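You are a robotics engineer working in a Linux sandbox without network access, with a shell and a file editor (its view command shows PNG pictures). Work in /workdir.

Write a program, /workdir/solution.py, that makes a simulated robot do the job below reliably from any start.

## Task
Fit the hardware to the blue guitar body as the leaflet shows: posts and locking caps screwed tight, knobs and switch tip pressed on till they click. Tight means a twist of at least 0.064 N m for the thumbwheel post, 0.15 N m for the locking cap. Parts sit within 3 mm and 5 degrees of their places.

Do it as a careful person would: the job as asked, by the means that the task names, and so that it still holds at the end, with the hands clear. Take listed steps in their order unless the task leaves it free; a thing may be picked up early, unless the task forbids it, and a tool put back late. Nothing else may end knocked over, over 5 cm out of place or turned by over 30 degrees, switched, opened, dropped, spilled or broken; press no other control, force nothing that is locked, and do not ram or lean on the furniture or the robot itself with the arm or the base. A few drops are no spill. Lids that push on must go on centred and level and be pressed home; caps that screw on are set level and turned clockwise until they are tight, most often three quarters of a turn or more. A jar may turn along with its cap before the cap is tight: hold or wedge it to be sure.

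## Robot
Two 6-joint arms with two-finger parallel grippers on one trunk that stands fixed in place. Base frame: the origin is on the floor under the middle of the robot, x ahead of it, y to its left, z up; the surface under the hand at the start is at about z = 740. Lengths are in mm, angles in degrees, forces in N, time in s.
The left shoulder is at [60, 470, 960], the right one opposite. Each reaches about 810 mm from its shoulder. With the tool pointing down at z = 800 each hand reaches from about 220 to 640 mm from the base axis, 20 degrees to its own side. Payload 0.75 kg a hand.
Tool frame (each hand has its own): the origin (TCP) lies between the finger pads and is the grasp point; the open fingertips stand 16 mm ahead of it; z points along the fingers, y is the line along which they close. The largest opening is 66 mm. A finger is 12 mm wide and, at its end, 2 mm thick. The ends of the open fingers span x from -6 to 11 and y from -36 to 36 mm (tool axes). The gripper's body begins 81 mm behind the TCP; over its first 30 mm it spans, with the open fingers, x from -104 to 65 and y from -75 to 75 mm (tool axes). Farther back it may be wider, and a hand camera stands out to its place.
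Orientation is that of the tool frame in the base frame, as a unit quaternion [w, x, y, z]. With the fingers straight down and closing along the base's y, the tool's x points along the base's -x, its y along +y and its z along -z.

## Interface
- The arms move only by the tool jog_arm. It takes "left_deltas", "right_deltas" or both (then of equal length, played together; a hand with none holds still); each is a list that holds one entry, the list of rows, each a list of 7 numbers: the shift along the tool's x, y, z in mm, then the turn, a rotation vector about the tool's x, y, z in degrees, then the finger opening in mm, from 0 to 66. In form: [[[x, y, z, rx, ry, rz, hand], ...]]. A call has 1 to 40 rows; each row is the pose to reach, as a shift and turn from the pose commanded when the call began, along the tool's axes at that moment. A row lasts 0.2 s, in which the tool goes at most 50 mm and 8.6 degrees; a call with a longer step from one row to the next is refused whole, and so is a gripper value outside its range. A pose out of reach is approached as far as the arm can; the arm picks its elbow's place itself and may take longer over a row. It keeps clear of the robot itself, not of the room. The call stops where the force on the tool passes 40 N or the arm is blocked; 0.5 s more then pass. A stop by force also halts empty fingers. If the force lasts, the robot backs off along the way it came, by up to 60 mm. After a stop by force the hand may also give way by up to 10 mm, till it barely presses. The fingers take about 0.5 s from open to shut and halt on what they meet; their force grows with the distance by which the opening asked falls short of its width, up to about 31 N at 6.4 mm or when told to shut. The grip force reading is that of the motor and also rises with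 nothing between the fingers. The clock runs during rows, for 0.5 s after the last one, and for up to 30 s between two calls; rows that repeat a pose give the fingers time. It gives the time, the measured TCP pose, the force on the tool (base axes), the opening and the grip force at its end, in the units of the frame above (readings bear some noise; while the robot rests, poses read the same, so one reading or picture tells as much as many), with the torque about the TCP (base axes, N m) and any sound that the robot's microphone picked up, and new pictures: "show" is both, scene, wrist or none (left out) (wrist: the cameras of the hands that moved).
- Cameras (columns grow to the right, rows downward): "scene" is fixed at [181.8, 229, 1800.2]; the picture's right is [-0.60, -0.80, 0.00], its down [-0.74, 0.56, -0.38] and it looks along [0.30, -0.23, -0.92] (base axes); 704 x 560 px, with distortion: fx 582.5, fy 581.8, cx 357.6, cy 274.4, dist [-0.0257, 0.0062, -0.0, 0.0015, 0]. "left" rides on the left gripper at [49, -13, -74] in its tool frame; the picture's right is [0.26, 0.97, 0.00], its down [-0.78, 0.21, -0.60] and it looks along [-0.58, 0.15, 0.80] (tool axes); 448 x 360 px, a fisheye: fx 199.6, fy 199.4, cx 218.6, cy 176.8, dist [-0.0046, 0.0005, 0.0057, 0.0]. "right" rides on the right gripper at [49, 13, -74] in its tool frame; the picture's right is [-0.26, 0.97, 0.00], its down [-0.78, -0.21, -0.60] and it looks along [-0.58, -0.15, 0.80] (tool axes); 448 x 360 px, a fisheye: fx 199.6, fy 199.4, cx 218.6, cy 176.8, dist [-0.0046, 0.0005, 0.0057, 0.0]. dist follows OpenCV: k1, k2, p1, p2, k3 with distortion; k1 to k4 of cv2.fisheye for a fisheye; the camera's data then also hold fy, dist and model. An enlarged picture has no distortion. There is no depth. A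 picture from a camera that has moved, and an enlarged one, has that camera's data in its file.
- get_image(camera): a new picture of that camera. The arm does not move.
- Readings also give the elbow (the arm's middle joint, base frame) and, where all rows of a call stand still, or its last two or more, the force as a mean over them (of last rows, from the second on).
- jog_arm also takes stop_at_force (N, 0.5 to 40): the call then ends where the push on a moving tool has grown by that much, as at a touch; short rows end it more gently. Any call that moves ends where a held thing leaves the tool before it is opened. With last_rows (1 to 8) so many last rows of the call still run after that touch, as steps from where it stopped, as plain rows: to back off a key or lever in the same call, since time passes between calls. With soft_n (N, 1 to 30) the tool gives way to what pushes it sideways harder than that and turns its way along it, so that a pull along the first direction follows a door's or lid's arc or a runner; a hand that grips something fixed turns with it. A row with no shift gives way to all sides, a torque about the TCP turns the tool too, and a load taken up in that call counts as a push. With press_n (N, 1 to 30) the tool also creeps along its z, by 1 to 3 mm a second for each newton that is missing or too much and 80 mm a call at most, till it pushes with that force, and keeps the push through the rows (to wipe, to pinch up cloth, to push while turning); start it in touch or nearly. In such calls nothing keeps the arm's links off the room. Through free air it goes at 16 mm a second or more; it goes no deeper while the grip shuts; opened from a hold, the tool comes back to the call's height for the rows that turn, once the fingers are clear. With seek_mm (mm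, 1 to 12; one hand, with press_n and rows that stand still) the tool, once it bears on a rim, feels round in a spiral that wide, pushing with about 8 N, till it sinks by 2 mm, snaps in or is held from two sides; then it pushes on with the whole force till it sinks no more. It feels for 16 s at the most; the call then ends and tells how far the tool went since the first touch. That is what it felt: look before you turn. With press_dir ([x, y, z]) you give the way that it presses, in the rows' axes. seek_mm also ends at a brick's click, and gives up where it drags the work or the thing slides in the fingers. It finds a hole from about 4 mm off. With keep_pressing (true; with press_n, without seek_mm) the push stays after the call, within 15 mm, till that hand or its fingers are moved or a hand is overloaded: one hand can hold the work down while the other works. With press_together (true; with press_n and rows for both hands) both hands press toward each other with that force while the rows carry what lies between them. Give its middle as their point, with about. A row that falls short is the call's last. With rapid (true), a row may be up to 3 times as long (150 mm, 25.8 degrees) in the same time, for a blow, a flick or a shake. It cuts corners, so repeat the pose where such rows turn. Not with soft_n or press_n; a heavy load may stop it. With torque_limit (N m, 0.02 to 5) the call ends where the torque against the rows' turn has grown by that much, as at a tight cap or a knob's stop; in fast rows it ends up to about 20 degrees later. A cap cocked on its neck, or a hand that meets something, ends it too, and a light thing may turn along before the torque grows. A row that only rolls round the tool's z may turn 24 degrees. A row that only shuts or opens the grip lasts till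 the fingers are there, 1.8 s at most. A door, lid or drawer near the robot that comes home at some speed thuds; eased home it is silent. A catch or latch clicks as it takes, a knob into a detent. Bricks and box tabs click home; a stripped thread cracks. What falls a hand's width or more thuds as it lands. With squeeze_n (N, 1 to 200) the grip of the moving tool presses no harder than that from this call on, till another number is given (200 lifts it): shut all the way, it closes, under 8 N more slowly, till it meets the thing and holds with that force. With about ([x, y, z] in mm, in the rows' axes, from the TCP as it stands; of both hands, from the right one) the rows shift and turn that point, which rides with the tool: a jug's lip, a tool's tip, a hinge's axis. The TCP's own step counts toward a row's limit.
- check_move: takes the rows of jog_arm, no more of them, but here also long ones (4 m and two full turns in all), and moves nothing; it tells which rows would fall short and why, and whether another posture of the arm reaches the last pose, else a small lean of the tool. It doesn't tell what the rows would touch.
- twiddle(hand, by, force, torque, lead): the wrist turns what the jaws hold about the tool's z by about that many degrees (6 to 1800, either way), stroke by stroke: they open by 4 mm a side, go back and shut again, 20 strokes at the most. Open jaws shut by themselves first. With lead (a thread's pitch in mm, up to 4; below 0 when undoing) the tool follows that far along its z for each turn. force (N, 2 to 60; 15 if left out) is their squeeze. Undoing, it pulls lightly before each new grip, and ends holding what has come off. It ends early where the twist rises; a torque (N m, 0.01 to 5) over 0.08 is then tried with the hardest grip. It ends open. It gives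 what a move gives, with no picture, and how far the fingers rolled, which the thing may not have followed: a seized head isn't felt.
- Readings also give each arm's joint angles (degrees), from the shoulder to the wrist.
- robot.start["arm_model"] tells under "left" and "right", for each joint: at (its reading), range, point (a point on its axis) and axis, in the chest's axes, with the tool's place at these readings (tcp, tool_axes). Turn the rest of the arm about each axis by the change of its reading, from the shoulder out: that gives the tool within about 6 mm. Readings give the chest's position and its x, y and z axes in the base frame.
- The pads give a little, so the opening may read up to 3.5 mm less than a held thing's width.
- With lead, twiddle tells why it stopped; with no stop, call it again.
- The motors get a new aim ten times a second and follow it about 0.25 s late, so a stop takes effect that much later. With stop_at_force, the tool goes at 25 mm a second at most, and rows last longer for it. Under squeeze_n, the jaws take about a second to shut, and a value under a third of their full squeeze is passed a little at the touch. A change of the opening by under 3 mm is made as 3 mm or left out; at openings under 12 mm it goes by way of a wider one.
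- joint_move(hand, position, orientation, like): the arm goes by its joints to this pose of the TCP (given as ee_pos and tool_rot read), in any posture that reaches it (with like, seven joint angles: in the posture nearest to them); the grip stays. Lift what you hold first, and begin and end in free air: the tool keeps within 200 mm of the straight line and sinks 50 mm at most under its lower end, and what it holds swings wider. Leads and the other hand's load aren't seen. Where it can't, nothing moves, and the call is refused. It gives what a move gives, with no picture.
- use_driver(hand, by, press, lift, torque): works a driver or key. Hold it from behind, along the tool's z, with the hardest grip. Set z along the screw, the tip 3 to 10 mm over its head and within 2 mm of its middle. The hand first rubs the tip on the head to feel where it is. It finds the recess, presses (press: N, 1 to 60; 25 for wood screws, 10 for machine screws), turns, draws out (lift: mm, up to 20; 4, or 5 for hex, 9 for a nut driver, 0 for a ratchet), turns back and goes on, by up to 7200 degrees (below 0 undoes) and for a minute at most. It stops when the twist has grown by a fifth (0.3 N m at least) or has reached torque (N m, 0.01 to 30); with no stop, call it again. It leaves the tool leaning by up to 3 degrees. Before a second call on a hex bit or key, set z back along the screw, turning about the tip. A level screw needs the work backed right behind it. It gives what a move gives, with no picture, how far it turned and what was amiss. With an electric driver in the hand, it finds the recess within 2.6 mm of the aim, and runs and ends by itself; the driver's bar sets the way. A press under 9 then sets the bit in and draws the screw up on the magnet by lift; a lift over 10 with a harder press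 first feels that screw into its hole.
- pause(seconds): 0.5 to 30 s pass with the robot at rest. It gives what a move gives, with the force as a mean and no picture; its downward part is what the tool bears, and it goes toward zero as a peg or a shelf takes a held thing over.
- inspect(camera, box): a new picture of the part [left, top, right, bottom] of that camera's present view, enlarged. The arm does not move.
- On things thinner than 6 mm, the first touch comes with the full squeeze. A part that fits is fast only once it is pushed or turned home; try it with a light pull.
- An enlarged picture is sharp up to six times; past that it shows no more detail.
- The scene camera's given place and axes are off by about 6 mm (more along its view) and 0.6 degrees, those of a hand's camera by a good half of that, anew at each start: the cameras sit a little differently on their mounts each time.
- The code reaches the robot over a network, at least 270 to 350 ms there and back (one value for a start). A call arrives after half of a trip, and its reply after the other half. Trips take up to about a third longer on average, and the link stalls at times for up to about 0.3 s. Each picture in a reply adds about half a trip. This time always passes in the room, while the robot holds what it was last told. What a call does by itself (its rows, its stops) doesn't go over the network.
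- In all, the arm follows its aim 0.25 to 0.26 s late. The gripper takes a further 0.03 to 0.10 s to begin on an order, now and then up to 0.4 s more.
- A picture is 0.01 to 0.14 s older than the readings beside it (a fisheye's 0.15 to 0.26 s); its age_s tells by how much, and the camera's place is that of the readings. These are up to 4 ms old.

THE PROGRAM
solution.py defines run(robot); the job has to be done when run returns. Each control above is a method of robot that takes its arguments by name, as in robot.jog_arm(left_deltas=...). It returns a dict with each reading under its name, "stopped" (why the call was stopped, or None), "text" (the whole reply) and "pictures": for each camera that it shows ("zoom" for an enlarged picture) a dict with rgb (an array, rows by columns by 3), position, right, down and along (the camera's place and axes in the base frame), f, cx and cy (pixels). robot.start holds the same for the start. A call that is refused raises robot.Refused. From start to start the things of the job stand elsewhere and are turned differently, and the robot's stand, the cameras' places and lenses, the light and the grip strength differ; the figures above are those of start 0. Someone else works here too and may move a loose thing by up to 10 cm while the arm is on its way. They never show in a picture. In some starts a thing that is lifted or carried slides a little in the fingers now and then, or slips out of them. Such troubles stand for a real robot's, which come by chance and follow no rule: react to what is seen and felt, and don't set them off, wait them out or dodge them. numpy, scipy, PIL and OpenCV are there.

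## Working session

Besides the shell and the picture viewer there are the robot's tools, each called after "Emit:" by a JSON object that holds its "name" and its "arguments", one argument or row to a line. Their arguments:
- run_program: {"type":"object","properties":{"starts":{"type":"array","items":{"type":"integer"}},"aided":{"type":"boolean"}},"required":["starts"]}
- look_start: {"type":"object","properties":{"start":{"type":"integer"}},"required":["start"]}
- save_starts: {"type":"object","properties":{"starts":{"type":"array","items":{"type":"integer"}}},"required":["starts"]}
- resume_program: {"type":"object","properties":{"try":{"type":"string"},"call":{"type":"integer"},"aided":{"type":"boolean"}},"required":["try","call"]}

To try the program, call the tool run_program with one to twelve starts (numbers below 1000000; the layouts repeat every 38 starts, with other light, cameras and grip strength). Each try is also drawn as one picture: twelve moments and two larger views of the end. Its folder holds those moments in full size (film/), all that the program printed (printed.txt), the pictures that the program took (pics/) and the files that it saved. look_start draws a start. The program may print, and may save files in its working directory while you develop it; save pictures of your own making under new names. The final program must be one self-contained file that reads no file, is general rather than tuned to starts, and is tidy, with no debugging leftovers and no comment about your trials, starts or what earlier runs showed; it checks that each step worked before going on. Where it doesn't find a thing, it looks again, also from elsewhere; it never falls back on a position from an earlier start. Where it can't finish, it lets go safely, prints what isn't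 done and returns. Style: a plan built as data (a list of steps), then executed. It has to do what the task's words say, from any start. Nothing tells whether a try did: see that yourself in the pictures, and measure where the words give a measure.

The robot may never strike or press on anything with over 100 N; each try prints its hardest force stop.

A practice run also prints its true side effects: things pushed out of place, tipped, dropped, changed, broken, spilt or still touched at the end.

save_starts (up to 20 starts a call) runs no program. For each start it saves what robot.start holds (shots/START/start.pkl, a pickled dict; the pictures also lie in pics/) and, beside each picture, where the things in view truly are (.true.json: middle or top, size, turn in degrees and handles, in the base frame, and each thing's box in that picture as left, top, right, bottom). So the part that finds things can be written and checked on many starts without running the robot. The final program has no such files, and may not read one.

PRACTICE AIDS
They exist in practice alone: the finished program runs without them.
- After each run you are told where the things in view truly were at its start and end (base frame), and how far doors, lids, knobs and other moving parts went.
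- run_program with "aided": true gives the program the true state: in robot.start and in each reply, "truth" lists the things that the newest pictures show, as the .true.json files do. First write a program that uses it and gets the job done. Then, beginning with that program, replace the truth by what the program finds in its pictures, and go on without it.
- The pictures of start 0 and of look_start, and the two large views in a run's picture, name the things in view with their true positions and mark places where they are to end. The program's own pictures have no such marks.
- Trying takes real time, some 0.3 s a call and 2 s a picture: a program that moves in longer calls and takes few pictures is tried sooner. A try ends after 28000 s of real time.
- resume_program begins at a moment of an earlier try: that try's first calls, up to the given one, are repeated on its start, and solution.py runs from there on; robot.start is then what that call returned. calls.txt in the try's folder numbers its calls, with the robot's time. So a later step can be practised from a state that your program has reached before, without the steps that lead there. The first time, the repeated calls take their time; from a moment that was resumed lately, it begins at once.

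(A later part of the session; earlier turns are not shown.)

```bash
cd /workdir && cat s/e_find.py s/d_view.py
```

```text
# ------------------------------------------------------------- finding parts

Found = namedtuple('Found', 'kind pose score mated', defaults=[False])      # mated: whether it is on its place
UNSEEN = 0.35       # what a hidden pixel counts for as any colour


def middle_of(part):
    return apply(part.pose, part.kind.middle)


def outline_in(view, points):
    """The outline of a convex solid in a picture, cut off behind the camera."""
    points = points[(points - view.eye) @ view.camera[:3, 2] > 5]
    return cv2.convexHull(np.clip(view.project(points), -1e4, 1e4).astype(np.int32)) if len(points) else None


def classify(view, known=()):
    """Give a view its colour classes, and mark the pixels where a loose part could show."""
    view.classes = colour_classes(view.rgb, view.tint)
    pixels = np.mgrid[:view.size[1]:4, :view.size[0]:4][::-1].reshape(2, -1).T + 1.5
    points = view.on_level(pixels, TABLE)
    free = (abs(points[:, :2] - TABLE_TOP[:, :2].mean(axis=0)) < np.ptp(TABLE_TOP[:, :2], axis=0) / 2).all(axis=1)
    free[free] = view.shows(points[free], -5)
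    on_body = np.array([BODY_AREA.at(view.on_level(pixels, z)) == 0 for z in np.linspace(MAT, 0, 6)])
    top = view.on_level(pixels, 0)
    free &= ~on_body.any(axis=0)
    free[on_body[-1]] = view.shows(top[on_body[-1]], -5) & (BODY_FACE.at(top[on_body[-1]]) == 0)
    view.free = cv2.resize(free.reshape(view.size[::-1] // 4).astype(np.uint8), tuple(view.size), interpolation=0)
    hide(view, known)


def hide(view, solids, margin=2):
    """Mark the pixels that known solids explain."""
    for points in solids:
        outline = outline_in(view, points)
        if outline is not None:
            cv2.fillConvexPoly(view.free, outline, 0)
            cv2.polylines(view.free, [outline], True, 0, int(2 * margin * scale_at(view, points.mean(axis=0))) + 1)


def scale_at(view, point):
    """Pixels to the millimetre."""
    sight = point - view.eye
    return view.focal[0] / (norm(sight) if view.fisheye else max(sight @ view.camera[:3, 2], norm(sight) / 3))


class Window:
    """A square of a view's colour classes around a point, as seen face on."""

    def __init__(self, view, centre, half, cell):
        self.eye, self.centre, self.cell, self.half = view.eye, centre, cell, int(half / cell) + 1
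        self.ahead = unit(centre - view.eye)
        right = unit(np.cross(self.ahead, view.camera[:3, 1]))
        self.axes = np.array([right, np.cross(self.ahead, right)])
        where = view.project(self.points(self.half)).astype(np.float32)
        blur = max(cell * scale_at(view, centre) / 2, 0.3)
        free = cv2.remap(view.free.astype(np.float32), where, None, cv2.INTER_LINEAR)
        self.classes = [cv2.remap(cv2.GaussianBlur(layer, (0, 0), blur), where, None, cv2.INTER_LINEAR) * free
                        + UNSEEN * (1 - free) for layer in cv2.split(view.classes)]

    def points(self, half):
        return self.centre + np.mgrid[-half:half + 1, -half:half + 1][::-1].transpose(1, 2, 0) * self.cell @ self.axes

    def scores(self, kind, place, half):
        """For each shift of a part, how well its colours show on it and no part shows around it.

        Where chrome mirrors the bench it looks like the bench, so it does not count there.
        """
        rays = unit(self.points(half) - self.eye).reshape(-1, 3)
        pieces, normals = kind.screen.cast(apply(inverse(place), self.eye), rays @ place[:3, :3])
        normals = normals @ place[:3, :3].T
        mirrored = rays[:, 2] - 2 * (rays * normals).sum(axis=1) * normals[:, 2] < 0.1
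        paint = np.take([*kind.colours, -1], pieces)
        paint = np.where(mirrored & (paint == CHROME), -2, paint).reshape(2 * half + 1, -1)
        paint[(paint == -1) & (cv2.dilate((paint != -1).astype(np.uint8), np.ones((5, 5))) > 0)] = PART
        areas = {colour: (paint == colour).sum() + 1 for colour in (*kind.colours, PART)}
        total = sum(np.sqrt(areas[colour]) for colour in set(kind.colours))
        return sum(cv2.matchTemplate(self.classes[colour], (paint == colour).astype(np.float32), cv2.TM_CCORR)
                   / (-area if colour == PART else np.sqrt(area) * total) for colour, area in areas.items())

    def best(self, kind, place, half):
        """The best score of a part, and its pose for that, shifted on the level."""
        _, score, _, cells = cv2.minMaxLoc(self.scores(kind, place, half))
        shift = (np.array(cells) + half - self.half) * self.cell @ self.axes
        return score, pose(shift - self.ahead * shift[2] / self.ahead[2]) @ place


def colour_score(kind, place, view):
    """How well a view's colours bear out a part at this pose, from 0 to 1."""
    window = Window(view, apply(place, kind.middle), 1.2 * kind.radius, kind.radius / 24)
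    return window.scores(kind, place, window.half)[0, 0]


def levels_under(kind, place):
    """The lowest and highest ground near a part, and the ground under its middle."""
    heights = GROUND.at(apply(place, kind.shape.points * [1.05, 1.05, 1]) + SCATTER[:, None])
    return heights.min(), heights.max(), GROUND.at(apply(place, kind.middle))


def guesses(kind, view, pixel, reach, rests, count):
    """The resting poses near a line of sight whose silhouettes match the colours best."""
    level = next((z for z in (0, MAT) if GROUND.at(view.on_level(pixel, z + kind.middle[2])) >= z), TABLE)
    centre = view.on_level(pixel, level + kind.middle[2])
    cell = kind.radius / (24 if kind.radius > 30 else 14)
    half = int(kind.radius / cell) + 4
    window = Window(view, centre, (half + 1) * cell + reach, cell)
    results = []
    for rest in rests:
        best = [window.best(kind, kind.resting(rest, heading, centre, level), half)
                for heading in kind.headings(rest, 6 if kind.radius > 30 else 15)]
        results += [this for last, this, following in zip(best[-1:] + best, best, best[1:] + best[:1])
                    if this[0] >= max(last[0], following[0])]
    results.sort(key=lambda result: -result[0])
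    return [place for score, place in results[:count] if score > max(0.2, results[0][0] - 0.25)]


def slid(place, view, rise):
    """A pose moved along the line of sight until it is higher by the rise."""
    sight = place[:3, 3] - view.eye
    return pose(sight * rise / sight[2]) @ place


def rise_to_rest(kind, place):
    """How far a part has to rise so that it just touches the ground."""
    points = apply(place, kind.shape.points)
    return (GROUND.at(points) - points[:, 2]).max()


def tipped(kind, place):
    """The poses in which a part may lie that has tipped over a step near it."""
    middle, ring = apply(place, kind.middle), circle(kind.radius, 0)
    downhill = -unit(GROUND.at(middle + ring) @ ring)
    angles = [min(range(0, 50, 3), key=lambda angle: rise_to_rest(kind, moved_about(place, middle, np.r_[
        downhill * shift, np.cross(Z, downhill) * angle]))) for shift in (0, 4)]
    angles = {angles[0], angles[1] if abs(angles[1] - angles[0]) > 9 else angles[0]} - {0}
    return [moved_about(place, middle, np.r_[0, 0, 0, np.cross(Z, downhill) * angle]) for angle in angles]


def refine(kind, guess, views):
    """The part as it lies near a guessed resting pose: squarely on one level, or tipped at a step."""
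    def result(found, level):
        colours = np.mean([colour_score(kind, found.pose, view) for view in views])
        return Found(kind, found.pose, (found.score + colours) / 2 - 0.02 * (not level))

    reach = np.clip(0.15 * kind.radius * scale_at(views[0], guess[:3, 3]), 3, 12)
    low, high, under = levels_under(kind, guess)
    results = []
    for level in {low, high, under}:
        start = slid(guess, views[0], level - apply(guess, kind.corners)[:, 2].min())
        if level in levels_under(kind, start):
            found = fit(views, kind.shape, start, [4, 4, 0.3, 0.3, 0.3, 10], reach)
            results.append(result(found, len(set(levels_under(kind, found.pose))) == 1 or lies_flat(kind, found.pose)))
    for start in tipped(kind, guess) if high > low else []:
        for spread in ([4, 4, 2, 8, 8, 10], [2, 2, 1, 4, 4, 5]):
            rise = np.clip(rise_to_rest(kind, start), *np.array([low, high]) - apply(start, kind.corners)[:, 2].min())
            start = (found := fit(views, kind.shape, slid(start, views[0], rise), spread, reach)).pose
        results.append(result(found, False))
    return max(results, key=lambda found: found.score, default=Found(kind, guess, 0))


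def lies_flat(kind, place):
    """Whether a part that overhangs a step is borne by the level under its middle."""
    level = apply(place, kind.corners)[:, 2].min()
    return (abs(GROUND.at(apply(place, kind.middle) + 2 * SCATTER) - level) < 1).all() and \
        levels_under(kind, place)[1] < level + 1


def search(kind, views, pixel, reach, rests=None):
    """The best match for a kind of part around a pixel of the first view."""
    results = []
    for guess in guesses(kind, views[0], pixel, reach, rests or kind.rests, 4):
        corners = apply(guess, kind.corners[::4])
        others = [view for view in views[1:] if view.shows(corners).mean() > 0.8]
        others.sort(key=lambda view: -scale_at(view, guess[:3, 3]))
        results.append(refine(kind, guess, views[:1] + others[:2]))
    return max(results, key=lambda found: found.score, default=Found(kind, np.eye(4), 0))


def patches(view):
    """The unexplained coloured patches of a view: their middle pixels, sizes, main colours and wholeness."""
    strong = ((view.classes[..., PART] > 0.55) & (view.free > 0)).astype(np.uint8)
    count, labels, boxes, _ = cv2.connectedComponentsWithStats(cv2.morphologyEx(strong, cv2.MORPH_CLOSE, np.ones((5, 5))))
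    cut = set(labels[cv2.erode(view.free, np.ones((5, 5)), borderValue=0) == 0])
    for label in range(1, count):
        left, top, width, height, area = boxes[label]
        pixel = np.array([left + width / 2, top + height / 2])
        scale = scale_at(view, view.on_level(pixel, MAT))
        if area > max(14 * scale ** 2, 10):
            yield pixel, max(width, height) / scale, view.classes[labels == label].mean(axis=0), label not in cut


def find_parts(views, large):
    """The large or the small parts that explain the first view's patches. They are then marked as explained."""
    view, parts = views[0], []
    for pixel, size, colours, whole in sorted(patches(view), key=lambda patch: -patch[1]):
        for _ in range(3):
            kinds = [kind for kind in KINDS if (kind.radius > 30) == large and size > 0.7 * kind.radius
                     and colours[list(kind.colours)].max() > 0.4 * colours[PART]]
            matches = [search(kind, views, pixel, max(size - kind.radius, kind.radius) / 2) for kind in kinds]
            best = max(matches, key=lambda found: found.score, default=None)
            if best is None or best.score < 0.45:
                break
            points = apply(best.pose, best.kind.shape.points)
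            if view.shows(points).mean() < (0.6 if large and best.score > 0.6 else 0.85) or \
                    view.sample(view.free, points).mean() < 0.5:
                break
            parts.append(best)
            for other in views:
                hide(other, [apply(best.pose, piece) for piece in best.kind.pieces])
            if size < 2.6 * best.kind.radius:
                break
    return parts

# -------------------------------------------------------------------- vision

Fit = namedtuple('Fit', 'pose score information seen')
Edges = namedtuple('Edges', 'points pixels normals slopes weights outward')


def shrunk(picture, factor):
    """An enlarged picture at a coarser scale."""
    size = 4 * round(len(picture['rgb']) * min(factor, 1) / 4)
    factor = size / len(picture['rgb'])
    return {**picture, 'rgb': cv2.resize(picture['rgb'], (size, size), interpolation=cv2.INTER_AREA), 'f': picture['f'] * factor,
            'cx': (picture['cx'] + 0.5) * factor - 0.5, 'cy': (picture['cy'] + 0.5) * factor - 0.5}


class View:
    """A picture, the pose of its camera, and the shapes that stand in the way."""

    def __init__(self, picture, camera, screens=(), tint=0.0):
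        self.rgb, self.camera, self.screens, self.tint = picture['rgb'], camera, list(screens), tint
        self.focal = np.array([picture['f'], picture.get('fy', picture['f'])])
        self.centre = np.array([picture['cx'], picture['cy']])
        self.fisheye = picture.get('model') == 'fisheye'
        self.bend = np.r_[picture['dist'][::-1], 1] if self.fisheye else None
        self.size = np.array(self.rgb.shape[1::-1])
        self.use(self.rgb)

    def use(self, image):
        """Take the edges from this image."""
        image = cv2.GaussianBlur(np.atleast_3d(image).astype(np.float32), (0, 0), 0.8)
        self.slope = [cv2.Sobel(image, cv2.CV_32F, *axis, scale=1 / 8) for axis in ((1, 0), (0, 1))]
        self.grain = 1.5 + 3 * np.median(norm(np.dstack(self.slope), axis=2))

    @property
    def eye(self):
        return self.camera[:3, 3]

    def project(self, points):
        local = apply(inverse(self.camera), points)
        side, ahead = local[..., :2], local[..., 2:]
        if self.fisheye:
            angle = np.arctan2(norm(side, axis=-1, keepdims=True), ahead)
            return unit(side) * angle * np.polyval(self.bend, angle ** 2) * self.focal + self.centre
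        return side / np.maximum(ahead, 1e-3) * self.focal + self.centre

    def rays(self, pixels):
        side = (np.asarray(pixels, float) - self.centre) / self.focal
        ahead = np.ones_like(side[..., :1])
        if self.fisheye:
            angle = spread = norm(side, axis=-1, keepdims=True)
            for _ in range(4):
                angle = spread / np.polyval(self.bend, angle ** 2)
            side, ahead = unit(side) * np.sin(angle), np.cos(angle)
        return unit(np.concatenate([side, ahead], axis=-1)) @ self.camera[:3, :3].T

    def on_level(self, pixels, z):
        rays = self.rays(pixels)
        return self.eye + rays * (z - self.eye[2]) / np.minimum(rays[..., 2:], -1e-3)

    def sample(self, image, points):
        """The values of an image of this view at the points."""
        columns, rows = np.clip(self.project(points) + 0.5, 0, self.size - 1).astype(int).T
        return image[rows, columns]

    def shows(self, points, border=3):
        """Which of the points lie in the picture with nothing in front of them."""
        pixels = self.project(points)
        shown = ((pixels > border) & (pixels < self.size - 1 - border)).all(axis=1)
        if self.fisheye:
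            shown &= norm(pixels - self.centre, axis=1) < 1.05 * self.focal[0]
        for shape, place, margin in self.screens:
            back = inverse(place)
            shown[shown] = ~shape.hides(apply(back, points[shown]), apply(back, self.eye), margin)
        return shown

    def edges_of(self, shape, place):
        """Where the shape's edges would lie in the picture, and how they move with it."""
        seen, silhouette = shape.visible_edges(apply(inverse(place), self.eye))
        points = apply(place, shape.points[seen])
        shown = self.shows(points)
        seen, points = seen[shown], points[shown]
        pixels, *shifted = self.project(points + 0.01 * np.eye(4, 3, -1)[:, None])
        rates = np.stack(shifted - pixels, axis=-1) / 0.01
        steps = np.einsum('nij,nj->ni', rates, shape.steps[seen] @ place[:3, :3].T)
        normals = unit(steps[:, ::-1] * [1, -1])
        slopes = np.einsum('ni,nij->nj', normals, rates)
        outward = np.sign((slopes * ((shape.left + shape.right)[seen] @ place[:3, :3].T)).sum(axis=1))
        return Edges(points, pixels, normals, slopes, np.minimum(norm(steps, axis=1) / 4, 1),
                     outward * silhouette[shown])

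    def edges_near(self, edges, reach):
        """The offsets and strengths of the picture's edges across each expected one."""
        offsets = np.arange(-np.ceil(reach) - 1, np.ceil(reach) + 2)
        where = (edges.pixels[:, None] + offsets[:, None] * edges.normals[:, None]).astype(np.float32)
        dx, dy = (np.atleast_3d(cv2.remap(slope, where, None, cv2.INTER_LINEAR)) for slope in self.slope)
        nx, ny = edges.normals.T[:, :, None, None]
        across, along = norm(dx * nx + dy * ny, axis=2), norm(dx * ny - dy * nx, axis=2)
        before, here, after = across[:, :-2], across[:, 1:-1], across[:, 2:]
        peak = (here > before) & (here >= after)
        clean = (np.maximum(here - along[:, 1:-1], 0) / self.grain) ** 2
        shift = 0.5 * (before - after) / np.minimum(before - 2 * here + after, -1e-6)
        return offsets[1:-1] + shift * peak, peak * clean / (1 + clean)


def fit(views, shape, start, spread, reach, expected=None):
    """The pose near the start at which the shape's edges match the pictures best.

    spread: the standard deviations (or covariance) of the pose about the expected one.
    reach: how many pixels off the edges may be at the start.
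    """
    expected = start if expected is None else expected
    prior = np.diag([*np.ones(6), 1 / 0.4, shape.radius / 0.3]) ** 2     # also unknown: the blur's width, the exact size
    prior[:6, :6] = np.linalg.inv(np.diag(np.square(spread)) if np.ndim(spread) == 1 else spread)
    place, looks = start, np.zeros(2)
    while True:
        reach = max(reach, 3)
        sampled = [(view, view.edges_of(shape, place)) for view in views]
        sampled = [(edges, *view.edges_near(edges, reach)) for view, edges in sampled if len(edges.points)]
        if not sampled:
            return Fit(place, 0.0, np.zeros((6, 6)), 0.0)
        edges = Edges(*map(np.concatenate, zip(*[sample[0] for sample in sampled])))
        offsets, strengths = (np.vstack([sample[k] for sample in sampled]) for k in (1, 2))
        rates = np.c_[edges.slopes, np.radians(np.cross(edges.points - place[:3, 3], edges.slopes)), edges.outward,
                      ((edges.points - apply(place, shape.points.mean(axis=0))) * edges.slopes).sum(axis=1)]
        pull = prior @ np.r_[change_to(expected, place), 0, 0]
        change = np.r_[np.zeros(6), looks]
        for width in np.geomspace(reach / 2.2, reach / 4.5, 5):
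            match = strengths * np.exp(-0.5 * ((offsets - (rates @ change)[:, None]) / width) ** 2)
            share = match / (match.sum(axis=1, keepdims=True) + 0.15) * edges.weights[:, None] / width ** 2
            information = rates.T @ (rates * share.sum(axis=1, keepdims=True))
            change = np.linalg.solve(information + prior, rates.T @ (share * offsets).sum(axis=1) + pull)
        place, looks = moved(place, change[:6]), change[6:]
        if reach == 3:
            break
        reach /= 1.7
    match = strengths * np.exp(-0.5 * (offsets - (rates @ change)[:, None]) ** 2)
    information = information[:6, :6] - information[:6, 6:] @ np.linalg.solve((information + prior)[6:, 6:], information[6:, :6])
    return Fit(place, np.average(match.max(axis=1), weights=edges.weights), information, edges.weights.sum())
```

```bash
cd /workdir && cat exp/rec.py exp/x4.py off.py mock.py sh.py lg.py; nproc; free -g
```

```text
import pickle, time, os, sys, traceback
np.set_printoptions(precision=2, suppress=True, linewidth=200)
class Rec:
    n = 0; t = 0.0; truth = None
    def __init__(s, robot, first=0):
        s.robot = robot; s.start = robot.start; s.Refused = robot.Refused; Rec.n = first
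        s.f = open('log.pkl', 'wb') if type(robot).__name__ != 'Replay' else None
        s.keep('start', {}, robot.start)
    def keep(s, name, k, r):
        Rec.t = r.get('time', Rec.t); Rec.truth = r.get('truth', Rec.truth)
        if s.f:
            r = dict(r); r['pictures'] = {c: {**p, 'rgb': None} for c, p in r.get('pictures', {}).items()}
            pickle.dump((Rec.n, name, k, r), s.f); s.f.flush()
    def __getattr__(s, name):
        def call(**k):
            r = getattr(s.robot, name)(**k); Rec.n += 1; s.keep(name, k, r)
            if r.get('stopped'): say('STOPPED', r['stopped'])
            for line in r.get('text', '').splitlines():
                if 'sound' in line or 'heard' in line or 'click' in line: say('SOUND', line)
            return r
        return call
def say(*a):
    with open('dev.txt', 'a') as f: print('[%d %.0f]' % (Rec.n, Rec.t), *a, file=f)
def which(robot):
    for s in range(20):
        st = pickle.load(open(f'/workdir/shots/{s}/start.pkl', 'rb'))
        if np.allclose(st['pictures']['scene']['position'], robot.start['pictures']['scene']['position'], atol=.5): return s
class _P(pickle.Pickler):
    def persistent_id(s, o):
        if isinstance(o, Rec): return 'robot'
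        if isinstance(o, (type, Kind, Shape)):
            for k, v in globals().items():
                if v is o: return k
def checkpoint(fitter, tag):
    with open(f'state_{Rec.n}_{tag}.pkl', 'wb') as f: _P(f).dump(fitter)
def restore(path, robot):
    class U(pickle.Unpickler):
        def persistent_load(s, k): return robot if k == 'robot' else globals()[k]
    return U(open(path, 'rb')).load()
def brief(p): return '%s %s t%.0f h%.0f sc%.2f' % (p.kind.name, middle_of(p).round(1), angle_between(p.pose[:3, 2], Z), bearing(p.pose[:3, 0 if abs(p.pose[2, 2]) > .9 else 2]), p.score)
def wrap(owner, name, after=None, before=None):
    space = owner if isinstance(owner, dict) else None
    f = space[name] if space else getattr(owner, name)
    def g(*a, **k):
        b = before(*a, **k) if before else None
        r = f(*a, **k)
        if after: after(r, b, *a, **k)
        return r
    space.__setitem__(name, g) if space else setattr(owner, name, g)
G = globals(); LAST = {'fits': []}
wrap(G, 'fit', lambda r, b, *a, **k: (LAST.update(fit=r, views=a[0]), LAST['fits'].append(r), LAST['fits'].__delitem__(slice(0, -12))))
wrap(G, 'find_parts', lambda r, b, *a, **k: [say('  found', brief(p)) for p in r])
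wrap(G, 'find_leaflet', lambda r, b, *a: say('leaflet', r[0][:2, 3], bearing(r[0][:, 0]).round(), round(r[1], 2)))
def lean(T): return '%.0f' % (angle_between(T[:3, 2], -Z) * np.sign(T[2, 0] * -1 + 1e-9))
wrap(G, 'plan', lambda r, b, p, *a: say('plan', brief(p), r.hand.side, 'final' if r.final else 'via %s' % brief(p._replace(pose=r.target)), 'lean', lean(r.source @ r.grasp), lean(r.target @ r.grasp), 'tips', apply(r.grasp, PINCH), 'open', r.opening))
wrap(G, 'best_stroke', lambda r, b, *a: say('stroke', r[0].side, 5 * len(r[1]) - 5, 'lean', lean(r[1][0]), 'tips', apply(r[1][0], PINCH)))
wrap(Lookout, 'calibrate', lambda r, b, s, h: say('calibrated', h.side, len(r), h.model.errors, 'tint %.2f' % h.tint))
wrap(Lookout, 'look_again', lambda r, b, s, h, p: say('  again', brief(r[0]), middle_of(r[0]) - middle_of(p)))
for _n in ('measure', 'measure_on'):
    wrap(Hold, _n, lambda r, b, s, *a, n=_n: say(' ', n, *np.round(a, 1), change_to(s.seat, b), 'sc %.2f' % max(f.score for f in LAST['fits']), 'y %.2f' % apply(s.seat, s.kind.middle)[1], 'w', s.hand.width), lambda s, *a: (LAST.update(fits=[]), s.seat)[1])
wrap(Fitter, 'sight_body', lambda r, b, s, h, st, *a: say('  body', change_to(r @ st.place(0), st.place(0)), 'sc %.2f seen %.0f' % (LAST['fit'].score, LAST['fit'].seen)))
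wrap(Fitter, 'sight_mate', lambda r, b, s, h, st, sh, *a: say('  mate', change_to(r @ st.place(0), sh @ st.place(0)), 'sc %.2f seen %.0f' % (LAST['fit'].score, LAST['fit'].seen)))
wrap(Fitter, 'examine', lambda r, b, s, st: say('  examine', st.name, change_to(r.pose, st.place(0)), 'sc %.2f views %d' % (r.score, len(LAST['views'])), 'BEARS' if st.bears(r, st.seat) else 'PERCHED'))
wrap(Fitter, 'sight_place', lambda r, b, s, st: say('  sighted', s.out[0].side, 'slant %.0f bearing %.0f dist %.0f' % (angle_between(r.eye - st.place(st.seat)[:3, 3], Z), bearing(r.eye - st.place(0)[:3, 3]), norm(r.eye - st.place(st.seat)[:3, 3]))))
wrap(Fitter, 'stroke', lambda r, b, s, h, *a, **k: say('  turn %.0f' % r[0], 'STOP' if r[1] else ''))
wrap(Fitter, 'twist', lambda r, b, s, *a: say('  twisted', r))
wrap(Fitter, 'sinks_in', lambda r, b, s, hold, st, mouth: say('  sinks', r, change_to(hold.pose, mouth)))
wrap(Hand, 'settle', lambda r, b, h, T, point=PINCH, *a, **k: say('  settle', b[0], '->', apply(h.tool, point) - apply(T, point), change_to(h.tool, T)[3:], Rec.n - b[1], 'calls'), lambda h, T, point=PINCH, *a, **k: (apply(h.tool, point) - apply(T, point), Rec.n))
wrap(Hand, 'sink', lambda r, b, h, d, p: say('  sink %.1f' % d, b, '->', apply(h.tool, p), 'F', h.reply[h.side + '_ft_force']), lambda h, d, p: apply(h.tool, p))
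wrap(Fitter, 'insert', lambda r, b, s, hold, st, mouth, sh: say('  inserted', change_to(hold.pose, sh @ mouth), 'z %.1f' % hold.height))
wrap(Hand, 'push', lambda r, b, h, F, p, q: say('  push', F[-1], h.joints - q, apply(h.tool, p), 'F', h.reply.get(h.side + '_mean force'), h.clicked))
wrap(Hold, 'lower', lambda r, b, s, level: say('  lowered %.1f' % level, s.pose[:3, 3], 'F', s.hand.reply[s.hand.side + '_ft_force']))
wrap(Lookout, 'hunt', lambda r, b, s, k, p: say('  hunted', k.name, len(s.bench.of_kind(k))))
wrap(G, 'best_press', lambda r, b, *a: say('press', r[0].side, 'lean', lean(r[1])))
def near(name): return [t[1:] for t in truths(name) if abs(t[1][1] + 50) < 190 and t[1][2] > 775]
_print = print
def print(*a, **k): _print(*a, **k); k or say('PRINT', *a)
def truths(name=None):
    return [(t['name'], t['centre'], t.get('tilt'), t.get('yaw')) for t in (Rec.truth or []) if name is None or name in t['name']]
def _name(o): return next((k for k, v in G.items() if v is o), None)
def _fit(r, b, views, shape, start, *a, **k):
    who = sys._getframe(2).f_code.co_name
    who = who if who != 'g' else sys._getframe(3).f_code.co_name
    if who not in ('refine', 'calibrate') and not hasattr(G.get('ROBOT'), 'replay_only'):
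        name = next((_name(k) + '.shape' for k in KINDS if k.shape is shape), None) or _name(shape) or next(('PLAN[%d].mate[0]' % i for i, s in enumerate(PLAN) if s.mate[0] is shape), '?')
        with open('fits.pkl', 'ab') as f: pickle.dump((Rec.n, who, name, start, a, tuple(r)), f)
wrap(G, 'fit', _fit)
def _place(v, b, s, st):
    with open('places.pkl', 'ab') as f: pickle.dump((Rec.n, next(i for i, p in enumerate(PLAN) if p.name == st.name), v.camera), f)
wrap(Fitter, 'sight_place', _place)
def _view(v, b, h, picture, screens):
    with open('seen.pkl', 'ab') as f:
        pickle.dump((Rec.n, h.side, v.camera, v.tool, v.tint, h.width, h.opening, [(next((_name(k) + '.screen' for k in KINDS if k.screen is sh), None) or _name(sh), T, m) for sh, T, m in screens], len(v.rgb)), f)
wrap(Hand, 'view_of', _view)
JOBS = {3: [19, 0, 1, 2, 3], 9: [19, 0, 1, 2, 3], 11: [19, 13, 14], 13: [19, 13, 15], 14: [19, 13, 15], 12: [19, 13, 14], 17: [19, 5, 4], 19: [19, 4, 5], 8: [19, 4, 5], 0: [19, 16, 17, 18], 15: [19, 16, 17, 18], 1: [19, 4, 5, 6, 7, 8, 9]}
LIMIT = 660
def watch(hold):
    seat = hold.seat; hold.measure(); say('  HELD', hold.pose[:3, 3], 'tilt', change_to(hold.pose, np.eye(4))[3:5] * 0 + np.degrees(hold.pose[:2, 2])); hold.seat = seat
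def _pushed(r, b, h, F, p, q):
    if h.hold: watch(h.hold)
wrap(Hand, 'push', _pushed)
_sinks = Fitter.sinks_in
def sinks(self, hold, step, mouth):
    if not step.snug or not LAST['hard']: return _sinks(self, hold, step, mouth)
    hand, point = hold.hand, hold.seat[:3, 3]; start = hand.tool; watch(hold)
    hand.bear_down((6, 10, 14, 18, 22), point, 12)
    if not hand.clicked and hold.height < mouth[2, 3] - 2:
        for way in (X, -X, Y, -Y):
            for size in (1, 2):
                joints = hand.within_reach(pose(way * size) @ raised(start, apply(hand.tool, point)[2] - apply(start, point)[2]))
                say('WIGGLE', way * size); hand.push([14] * 4, point, joints)
                if hand.clicked: break
            if hand.clicked: break
        hand.push([10, 5, 0], point, hand.joints)
    say('  sinks hard', hand.clicked, change_to(hold.pose, mouth))
    return hand.clicked or hold.height < mouth[2, 3] - 2
Fitter.sinks_in = sinks
def calibrate_twist(self, part, step):
    hand, tools = best_stroke(step.kind, step.place(step.home), self.hands, self.bench.obstacles(part)); opening = step.kind.grips[0][1] + 2 * GAP
    self.travel(hand, raised(tools[0], 16), opening=45)
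    tools = self.sight_body(hand, step, [(step.kind.screen, part.pose, 2)]) @ tools
    hand.move(*hand.line_to(lifted(tools[0], 12)), opening=opening); hand.move(*hand.line_to(tools[0]), speed=0.4)
    for grip in (opening, 0):
        hand.settle(tools[0], within=(0.7, 1.2, 4)); hand.grip(grip, squeeze_n=step.squeeze); out = []
        for k in range(1, 6):
            q0, q1 = hand.model.joints(tools[k - 1]), hand.model.joints(tools[k])
            hand.send([q + hand.offset(q, np.sign(q1 - q0)) for q in np.linspace(q0, q1, 5)[1:]] + [q1 + hand.offset(q1, np.sign(q1 - q0))] * 2)
            F, T = np.array(hand.reply[hand.side + '_ft_force']), np.array(hand.reply[hand.side + '_ft_torque'])
            out.append(T[2] + np.cross(hand.tool[:3, 3] - step.place(0)[:3, 3], F)[2] / 1000)
            say('  CALT', grip, k, 'T', T, 'F', F, 'lag', q1 - hand.joints)
        say('CALIBRATION twist', step.kind.name, 'grip', grip, np.array(out), hand.reply[hand.side + '_finger_force'])
        hand.move(*map(hand.within_reach, tools[4::-1]), grip=opening)
    hand.move(*hand.line_to(lifted(hand.tool, 14)), speed=0.6)
_screw, _press = Fitter.screw, Fitter.press
def screw(self, part, step):
    if LAST['skip']: return True
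    done = _screw(self, part, step); say('SCREWED', done, near(step.kind.name))
    if step.kind is CAP: calibrate_twist(self, part, step)
    self.examine(step); return done
def press(self, part, step):
    was = any(h.clicked for h in self.hands); done = _press(self, part, step); say('PRESSED', done, 'held' if was else 'tips')
    if not was: self.examine(step)
    return done
PLAN = [s._replace(fasten={_screw: screw, _press: press}.get(s.fasten, s.fasten)) for s in PLAN]
def run(robot):
    s = which(robot); robot = Rec(robot); t0 = time.process_time(); n = 0; LAST['skip'] = 6 in JOBS[s]; LAST['hard'] = s in (3, 11, 14, 17, 0, 9)
    if LAST['skip']:
        for k in range(4, 13):
            p = PLAN[k]; PLAN[k] = p._replace(home=p.home + 3.3) if k < 6 else p._replace(mouth=p.mouth + 3.3, seat=p.seat + 3.3, home=p.home + 3.3, mate=(p.mate[0], raised(p.mate[1], 3.3), p.mate[2]))
    try:
        fitter = Fitter(robot); fitter.prepare(); say('cpu', time.process_time() - t0, sorted(p.kind.name[:3] for p in fitter.bench.loose), len(fitter.bench.loose))
        for k in JOBS[s]:
            if Rec.t > LIMIT - (230 if k in (4, 5, 14, 15) and not LAST['skip'] else 50): break
            step = PLAN[k]; say('STEP', step.name); checkpoint(fitter, k)
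            if k != 19 or s % 2: say('ABSENT'); fitter.sight_place(step)
            try: fitter.carry_out(step)
            except Trouble as e: say('FAILED', e)
    except Exception: say(traceback.format_exc()); _print(traceback.format_exc()[-100:])
    say('cpu', time.process_time() - t0)
ATTEMPTS = 7
_choose = Fitter.advance
def advance(self, *a):
    if Rec.t > LIMIT: raise RuntimeError('late')
    return _choose(self, *a)
Fitter.advance = advance
from d import *
exec(open('/workdir/exp/rec.py').read().split('def brief')[0].replace("np.set_printoptions","(lambda **k:0)"))
def brief(p): return '%s %s t%.0f h%.0f sc%.2f' % (p.kind.name, middle_of(p).round(1), angle_between(p.pose[:3, 2], Z), bearing(p.pose[:3, 0 if abs(p.pose[2, 2]) > .9 else 2]), p.score)
def load(path):
    class U(pickle.Unpickler):
        def persistent_load(s,k): return None if k=='robot' else globals()[k]
        def find_class(s,m,n): return globals()[n.split('.')[0]] if 'run_path' in m or m in('prog','__main__') else super().find_class(m,n)
    return U(open(path,'rb')).load()
def pics_of(run):
    C=[l.split() for l in open(f'/workdir/runs/{run}/calls.txt')]
    Z_=sorted(glob.glob(f'/workdir/runs/{run}/pics/*_zoom.png'),key=lambda f:int(f.split('/')[-1].split('_')[0]))
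    return dict(zip([int(c[0]) for c in C if c[3]=='inspect'],Z_))
def pic(f): return {**json.load(open(f[:-3]+'json')),'rgb':np.array(Image.open(f).convert('RGB'))}
def stream(f):
    L=[]
    if os.path.exists(f):
        with open(f,'rb') as h:
            while True:
                try: L.append(pickle.load(h))
                except EOFError: break
    return L
class Run:
    def __init__(s,run):
        s.run=run; s.P=pics_of(run); s.S={r[0]:r for r in stream(f'/workdir/runs/{run}/seen.pkl')}; s.F=stream(f'/workdir/runs/{run}/fits.pkl')
    def view(s,n,known=None):
        _,side,cam,tool,tint,w,o,scr,*size=s.S[n]; p=pic(s.P[n]); p=shrunk(p,size[0]/len(p['rgb'])) if size else p
        v=View(p,cam,[(gripper_shape(w),tool,.5 if o<w else 2)]+[(eval(k),T,m) for k,T,m in scr if k],tint); v.tool=tool; v.n=n; v.side=side; v.run=s.run
        if known is not None: classify(v,known)
        return v
def small(im,n=300): return cv2.resize(np.clip(im,0,255).astype(np.uint8),(n,n),interpolation=cv2.INTER_AREA)
def cls(v): return v.classes*255*(.4+.6*v.free[...,None])+30*v.free[...,None]
def label(im,t): cv2.putText(im,t,(3,14),0,.42,(0,0,0),3); cv2.putText(im,t,(3,14),0,.42,(255,255,255),1); return im
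def coarser(v,p,finest=float(os.environ.get('FINE',4))):
    w=View(shrunk({'rgb':v.rgb,'f':v.focal[0],'cx':v.centre[0],'cy':v.centre[1]},finest/scale_at(v,p)),v.camera,v.screens,v.tint); w.tool=v.tool; return w
def cls(v): return np.dstack([v.classes[...,0],np.maximum(v.classes[...,1],.5*v.classes[...,3]),v.classes[...,2]])*255*(.4+.6*v.free[...,None])+30*v.free[...,None]
"""mock.py STATE steps : run steps against a kinematic stand-in (no vision) to catch slips in the code"""
from off import *
import traceback
class Mock:
    class Refused(Exception): pass
    def __init__(s,f): s.f=f; s.cmd={h.side:forward(h.joints) for h in f.hands}; s.w={h.side:h.width for h in f.hands}; s.t=0; s.n=0; s.want=20; s.turns=0; s.pic=pic(sorted(glob.glob('/workdir/runs/011_start0/pics/*zoom.png'))[0])
    def reply(s,stopped=None,text=''):
        r={'text':text,'stopped':stopped}; s.n+=1
        for h in s.f.hands:
            q=backward(s.cmd[h.side]); q=q-h.offset(q,0); T=forward(q); h.mockq=q
            r.update({f'{h.side}_joint angles':np.insert(q*h.fold,2,0),f'{h.side}_ee_pos':T[:3,3]+h.base,f'{h.side}_tool_rot':np.roll(Rotation.from_matrix(T[:3,:3]).as_quat(),1),f'{h.side}_grip_width':s.w[h.side]})
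        return r
    def jog_arm(s,**k):
        side='left' if 'left_deltas' in k else 'right'; rows=np.array(k[side+'_deltas'][0]); assert np.isfinite(rows).all() and len(rows)<=40; json.dumps(k)
        s.cmd[side]=s.cmd[side]@pose(rows[-1,:3],turn(rows[-1,3:6])); s.w[side]=rows[-1,6] or s.want; s.t+=len(rows)*.2+.9
        if 'torque_limit' in k: s.turns+=1
        return s.reply('torque' if 'torque_limit' in k and s.turns%14 in(13,0) else None,'snap' if sys._getframe(2).f_code.co_name=='push' else '')
    def joint_move(s,hand,position,orientation):
        h=next(h for h in s.f.hands if h.side==hand); s.cmd[hand]=pose(position-h.base,Rotation.from_quat(np.roll(orientation,-1)).as_matrix()); return s.reply()
    def inspect(s,camera,box):
        h=next(h for h in s.f.hands if h.side==camera); C=pose(np.median(h.lens_shifts,axis=0))@forward(h.joints)@MOUNTS[camera]; s.t+=.6
        return {'pictures':{'zoom':{**s.pic,'position':C[:3,3]+h.base,'right':C[:3,0],'down':C[:3,1],'along':C[:3,2]}}}
def fit(views,shape,start,spread,reach,expected=None): return Fit(start,.7,np.eye(6),50)
def again(self,hand,part):
    self.bench.forget(part); v=hand.zoom(ball(middle_of(part),20)); part=Found(part.kind,part.pose,.7); self.bench.note([part]); return part,v
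Lookout.look_again=again
Lookout.survey=lambda s,p: s.look_at(np.array([*p[:2],GROUND.at(p)],float),250,22)
_pick=Fitter.pick
def pick(s,kind,tr,tool): M.want=tr.width-1; return _pick(s,kind,tr,tool)
Fitter.pick=pick
_sp=Fitter.sight_place
def sp(s,st):
    v=_sp(s,st); d=v.eye-st.place(st.seat)[:3,3]; LOG.append('%s%.0f/%.0f'%(s.out[0].side[0],angle_between(d,Z),norm(d))); return v
Fitter.sight_place=sp
_bs=best_stroke
def best_stroke(*a):
    r=_bs(*a); LOG.append('stroke %s %d lean %.0f'%(r[0].side,5*len(r[1])-5,angle_between(r[1][0][:3,2],-Z))); return r
_plan=plan
def plan(*a):
    r=_plan(*a); LOG.append('[%s %s %.0f>%.0f]'%(r.hand.side[0],'F' if r.final else 'via',angle_between((r.source@r.grasp)[:3,2],-Z),angle_between((r.target@r.grasp)[:3,2],-Z))); return r
import d; d.fit,d.plan,d.best_stroke=fit,plan,best_stroke
def state(path):
    f=load(path); f.bench.loose=[Found(p.kind,p.pose,p.score) for p in f.bench.loose]; f.bench.fitted=[Found(p.kind,p.pose,1) for p in f.bench.fitted]; return f
if __name__=='__main__':
    f=state(sys.argv[1]); M=Mock(f)
    for h in f.hands: h.robot=M; h.aim=None; h.learn=lambda *a:0; h.lead[:,1]*=.1
    for k in eval(sys.argv[2]):
        LOG=[]; t=time.process_time(); t0=M.t
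        try: f.carry_out(PLAN[k])
        except Trouble as e: print('TROUBLE',e)
        print(k,PLAN[k].name,'sim %.0f cpu %.0f'%(M.t-t0,time.process_time()-t),*LOG,flush=True)
    if len(sys.argv)>3: exec(sys.argv[3])
"""sh.py RUN call call ... : show pictures of calls"""
from d import *
def pics_of(run):
    C=[l.split() for l in open(f'/workdir/runs/{run}/calls.txt')]
    Z_=sorted(glob.glob(f'/workdir/runs/{run}/pics/*_zoom.png'),key=lambda f:int(f.split('/')[-1].split('_')[0]))
    return dict(zip([int(c[0]) for c in C if c[3]=='inspect'],Z_))
if __name__=='__main__':
    P=pics_of(sys.argv[1]); ims=[]; want=[]
    for a in sys.argv[2:]: want+=[n for n in P if int(a.split('-')[0])<=n<=int(a.split('-')[-1])]
    for n in want:
        im=cv2.resize(np.array(Image.open(P[n]).convert('RGB')),(300,300),interpolation=cv2.INTER_AREA); cv2.putText(im,str(n),(3,14),0,.5,(255,255,0),1); ims.append(im)
    save('a',tile(ims,min(5,len(ims)))); print(len(ims))
import sys,re
for run in sys.argv[2:]:
    print('==',run)
    for l in open(f'/workdir/runs/{run}/dev.txt'):
        if re.search(sys.argv[1],l): print(re.sub(r'\[ ','[',re.sub(r' +',' ',l.rstrip()))[:200].replace('thumbwheel ','').replace('locking ',''))
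2
               total        used        free      shared  buff/cache   available
Mem:               3           0           3           0           0           3
Swap:              0           0           0
```

```bash
cd /workdir && python3 lg.py 'STEP|plan|again|turn|twist|STOP|PRINT|examine|FAILED|stroke|hunted|SCREWED' 012_start12 012_start8 | cut -c1-170 | head -220
```

```text
== 012_start12
[54 141] STEP switch tip at (78, -144)
[54 141] plan switch tip [59.9 -318.4 -39.3] t86 h-32 sc0.66 right via switch tip [-90. -318. -39.3] t86 h-30 sc0.66 lean 4 4 tips [-3. 0. 10.] open 16.0
[56 147] PRINT switch tip at (78, -144): it is not where it was; looking again
[60 151] hunted switch tip 1
[60 151] plan switch tip [4.5 -368.6 -39.3] t86 h-171 sc0.70 right final lean 26 -60 tips [1.6 0. 6.77] open 16.0
[62 156] again switch tip [4.6 -368.1 -39.3] t86 h-171 sc0.83 [0.16 0.42 0.04]
[96 213] examine switch tip at (78, -144) [-0.09 -0.27 5.67 2.97 -2.74 0.07] sc 0.80 views 1 BEARS
[96 213] STEP tailpiece at (0, 92)
[99 217] PRINT tailpiece at (0, 92): no grasp takes the tailpiece to its place; looking again
[103 226] hunted tailpiece 1
[103 226] plan tailpiece [94.9 -357.8 -37.6] t0 h0 sc0.77 right via tailpiece [-138. -62. -37.6] t0 h-90 sc0.77 lean 15 15 tips [-0.78 0. 3.1 ] open 23.6
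[105 230] again tailpiece [95.5 -359.4 -37.5] t1 h0 sc0.81 [0.56 -1.67 0.08]
[117 252] again tailpiece [-137.9 -63.4 -37.2] t1 h-89 sc0.77 [0.18 -0.72 0.45]
[117 252] plan tailpiece [-137.9 -63.4 -37.2] t1 h-89 sc0.77 left final lean -22 -23 tips [1.85 0. 6.77] open 23.6
[120 263] again tailpiece [-139.5 -64.2 -37.4] t1 h-89 sc0.69 [-1.52 -0.82 -0.26]
[167 346] examine tailpiece at (0, 92) [0.24 -0.12 1.92 -1.4 -0.59 0.97] sc 0.70 views 1 BEARS
[167 346] STEP cap at (43, 92)
[170 351] plan cap [-30.3 -272.5 -38.1] t0 h0 sc0.71 right via cap [-138. -22. -38.] t0 h-120 sc0.71 lean 7 8 tips [1.79 0. 3.5 ] open 26.0
[173 360] again cap [-30.1 -273.8 -38. ] t0 h-3 sc0.75 [0.28 -1.25 0.05]
[186 384] again cap [-136.9 -24.9 -38. ] t0 h-123 sc0.83 [0.17 0.4 -0.44]
[186 384] plan cap [-136.9 -24.9 -38. ] t0 h-123 sc0.83 left final lean -30 -30 tips [-2.48 0. 4.95] open 26.0
[189 398] again cap [-138.5 -27.3 -38.1] t0 h0 sc0.65 [-1.55 -2.32 -0.06]
[211 429] examine cap at (43, 92) [-0.1 -0.17 18.98 0.33 -0.69 0.39] sc 0.66 views 1 BEARS
[211 429] stroke left 100 lean 30 tips [44.93 92.52 19.93]
[220 460] turn 100
[222 463] STOPPED stopped in row 2 (left hand): the torque grew by the amount asked; the commanded pose is now the measured one
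[224 466] turn 0 STOP
[226 477] turn 101
[228 488] turn 100
[230 498] turn 100
[235 513] turn 100
[240 522] STOPPED stopped in row 8 (left hand): the torque grew by the amount asked; the commanded pose is now the measured one
[242 527] turn 30 STOP
[247 536] STOPPED stopped in row 6 (left hand): the torque grew by the amount asked; the commanded pose is now the measured one
[249 540] turn 22 STOP
[253 551] turn 45
[255 558] turn 45
[258 568] turn 46
[259 570] twisted (np.float64(558.0734381223931), np.True_)
[262 573] examine cap at (43, 92) [-0.07 0.37 17.17 0.13 -0.06 -0. ] sc 0.55 views 1 BEARS
[262 573] stroke left 100 lean 30 tips [44.93 92.52 19.93]
[268 593] turn 101
[271 605] turn 101
[274 616] turn 100
[277 628] turn 101
[280 639] turn 100
[282 649] turn 100
[286 662] turn 100
[288 672] turn 100
[289 673] twisted (np.float64(803.1124805304873), False)
[289 673] SCREWED False [([584.0, 87.0, 818.0], 0, 78.0)]
[289 673] stroke left 100 lean 30 tips [44.93 92.52 19.93]
[301 697] CALIBRATION twist cap grip 26.0 [0.11 0.07 0.12 0.06 -0.01] 0.0
[310 714] CALIBRATION twist cap grip 0 [0.11 0.07 0.05 0.04 0.06] 33.2
[315 724] examine cap at (43, 92) [-0.72 0.09 18.82 -0.28 -0.3 0.65] sc 0.72 views 1 BEARS
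[318 732] examine cap at (43, 92) [0.09 0.02 19.35 0.05 0.08 0.5 ] sc 0.62 views 1 BEARS
== 012_start8
[58 159] STEP switch tip at (78, -144)
[58 159] plan switch tip [-112.4 -280.2 -39.4] t86 h8 sc0.66 right final lean -34 53 tips [0.03 0. 7.5 ] open 16.0
[60 166] again switch tip [-109.6 -276.5 -39.2] t86 h8 sc0.75 [2.84 3.7 0.24]
[90 212] examine switch tip at (78, -144) [0.38 0.38 4.48 -1.98 -1.55 0.01] sc 0.84 views 1 BEARS
[90 212] STEP post at (43, 44)
[93 216] plan post [-126.5 -245.7 -33. ] t90 h159 sc0.65 right via post [-50. -374. -33.1] t47 h-60 sc0.65 lean -0 -43 tips [-1.5 0. 12.8] open 28.0
[95 221] again post [-123.7 -239.1 -32.9] t90 h160 sc0.72 [2.75 6.6 0.02]
[105 242] again post [-51.5 -374. -33.3] t48 h-60 sc0.76 [-0.27 0.27 1.34]
[105 242] plan post [-51.5 -374. -33.3] t48 h-60 sc0.76 right final lean -33 15 tips [-0.78 0. 9.9 ] open 28.0
[107 250] again post [-50.3 -377.5 -33.7] t131 h31 sc0.47 [1.21 -3.51 -0.34]
[107 250] plan post [-50.3 -377.5 -33.7] t131 h31 sc0.47 right via post [-50. -374. -33.1] t47 h-60 sc0.47 lean -41 43 tips [-3. 0. 12.8] open 28.0
[109 256] again post [-50. -374.9 -33.3] t48 h-60 sc0.76 [0.27 2.62 0.42]
[109 256] plan post [-50. -374.9 -33.3] t48 h-60 sc0.76 right final lean -33 15 tips [-0.78 0. 9.9 ] open 28.0
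[111 262] again post [-50. -376.8 -33.3] t47 h5 sc0.61 [0.07 -1.97 0.01]
[111 262] plan post [-50. -376.8 -33.3] t47 h5 sc0.61 right final lean -32 15 tips [-0.78 0. 9.9 ] open 28.0
[113 266] again post [-50.5 -374.7 -34. ] t132 h122 sc0.64 [-0.53 2.14 -0.75]
[113 266] plan post [-50.5 -374.7 -34. ] t132 h122 sc0.64 right via post [-50. -374. -33.1] t47 h-60 sc0.64 lean -42 43 tips [-3. 0. 12.8] open 28.0
[115 274] again post [-51.9 -374.2 -33.3] t48 h-60 sc0.77 [-1.43 0.52 0.67]
[115 274] plan post [-51.9 -374.2 -33.3] t48 h-60 sc0.77 right final lean -33 15 tips [-0.78 0. 9.9 ] open 28.0
[117 282] again post [-50.2 -375.7 -33.8] t131 h-61 sc0.53 [1.69 -1.52 -0.46]
[117 282] FAILED 7 attempts were not enough
[117 282] STEP post at (-43, 44)
[120 288] plan post [-50.2 -375.7 -33.8] t131 h-61 sc0.53 right via post [-50. -374. -33.1] t47 h-60 sc0.53 lean -49 36 tips [-2.97 0. 12.41] open 28.0
[122 296] again post [-49.9 -376.8 -33.8] t131 h113 sc0.63 [0.34 -1.1 -0.02]
[122 296] plan post [-49.9 -376.8 -33.8] t131 h113 sc0.63 right via post [-50. -374. -33.1] t47 h-60 sc0.63 lean -41 43 tips [-3. 0. 12.8] open 28.0
[124 305] again post [-51.5 -374.4 -33.4] t48 h-60 sc0.75 [-1.59 2.37 0.45]
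[124 305] plan post [-51.5 -374.4 -33.4] t48 h-60 sc0.75 right final lean -48 0 tips [0. 0. 7.8] open 28.0
[126 313] again post [-50.3 -376.4 -33. ] t47 h-58 sc0.65 [1.17 -1.92 0.32]
[159 364] examine post at (-43, 44) [0.06 0.17 -6.21 -0.37 0.36 0.11] sc 0.59 views 1 BEARS
[159 364] stroke right 180 lean 0 tips [-43. 44. 1.7]
[166 396] turn 180
[168 403] STOPPED stopped in row 20 (right hand): the torque grew by the amount asked; the commanded pose is now the measured one
[170 410] turn 115 STOP
[171 418] STOPPED stopped in row 25 (right hand): the torque grew by the amount asked; the commanded pose is now the measured one
[173 426] turn 160 STOP
[175 442] turn 179
[177 456] turn 180
[178 464] STOPPED stopped in row 22 (right hand): the torque grew by the amount asked; the commanded pose is now the measured one
[180 471] turn 133 STOP
[181 483] STOPPED stopped in row 28 (right hand): the torque grew by the amount asked; the commanded pose is now the measured one
[183 491] turn 179 STOP
[184 495] STOPPED stopped in row 8 (right hand): the torque grew by the amount asked; the commanded pose is now the measured one
[186 499] turn 40 STOP
[188 506] turn 45
[190 514] turn 45
[192 522] turn 45
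[193 524] twisted (np.float64(1166.764446736796), np.True_)
[193 524] SCREWED True [([399.0, -62.0, 797.0], 0, 24.0)]
[196 528] examine post at (-43, 44) [-0.18 -0.05 -9.12 -0.54 -0.45 0.43] sc 0.63 views 1 BEARS
```

```bash
cd /workdir && python3 sh.py 012_start8 95-130
```

```text
14
```

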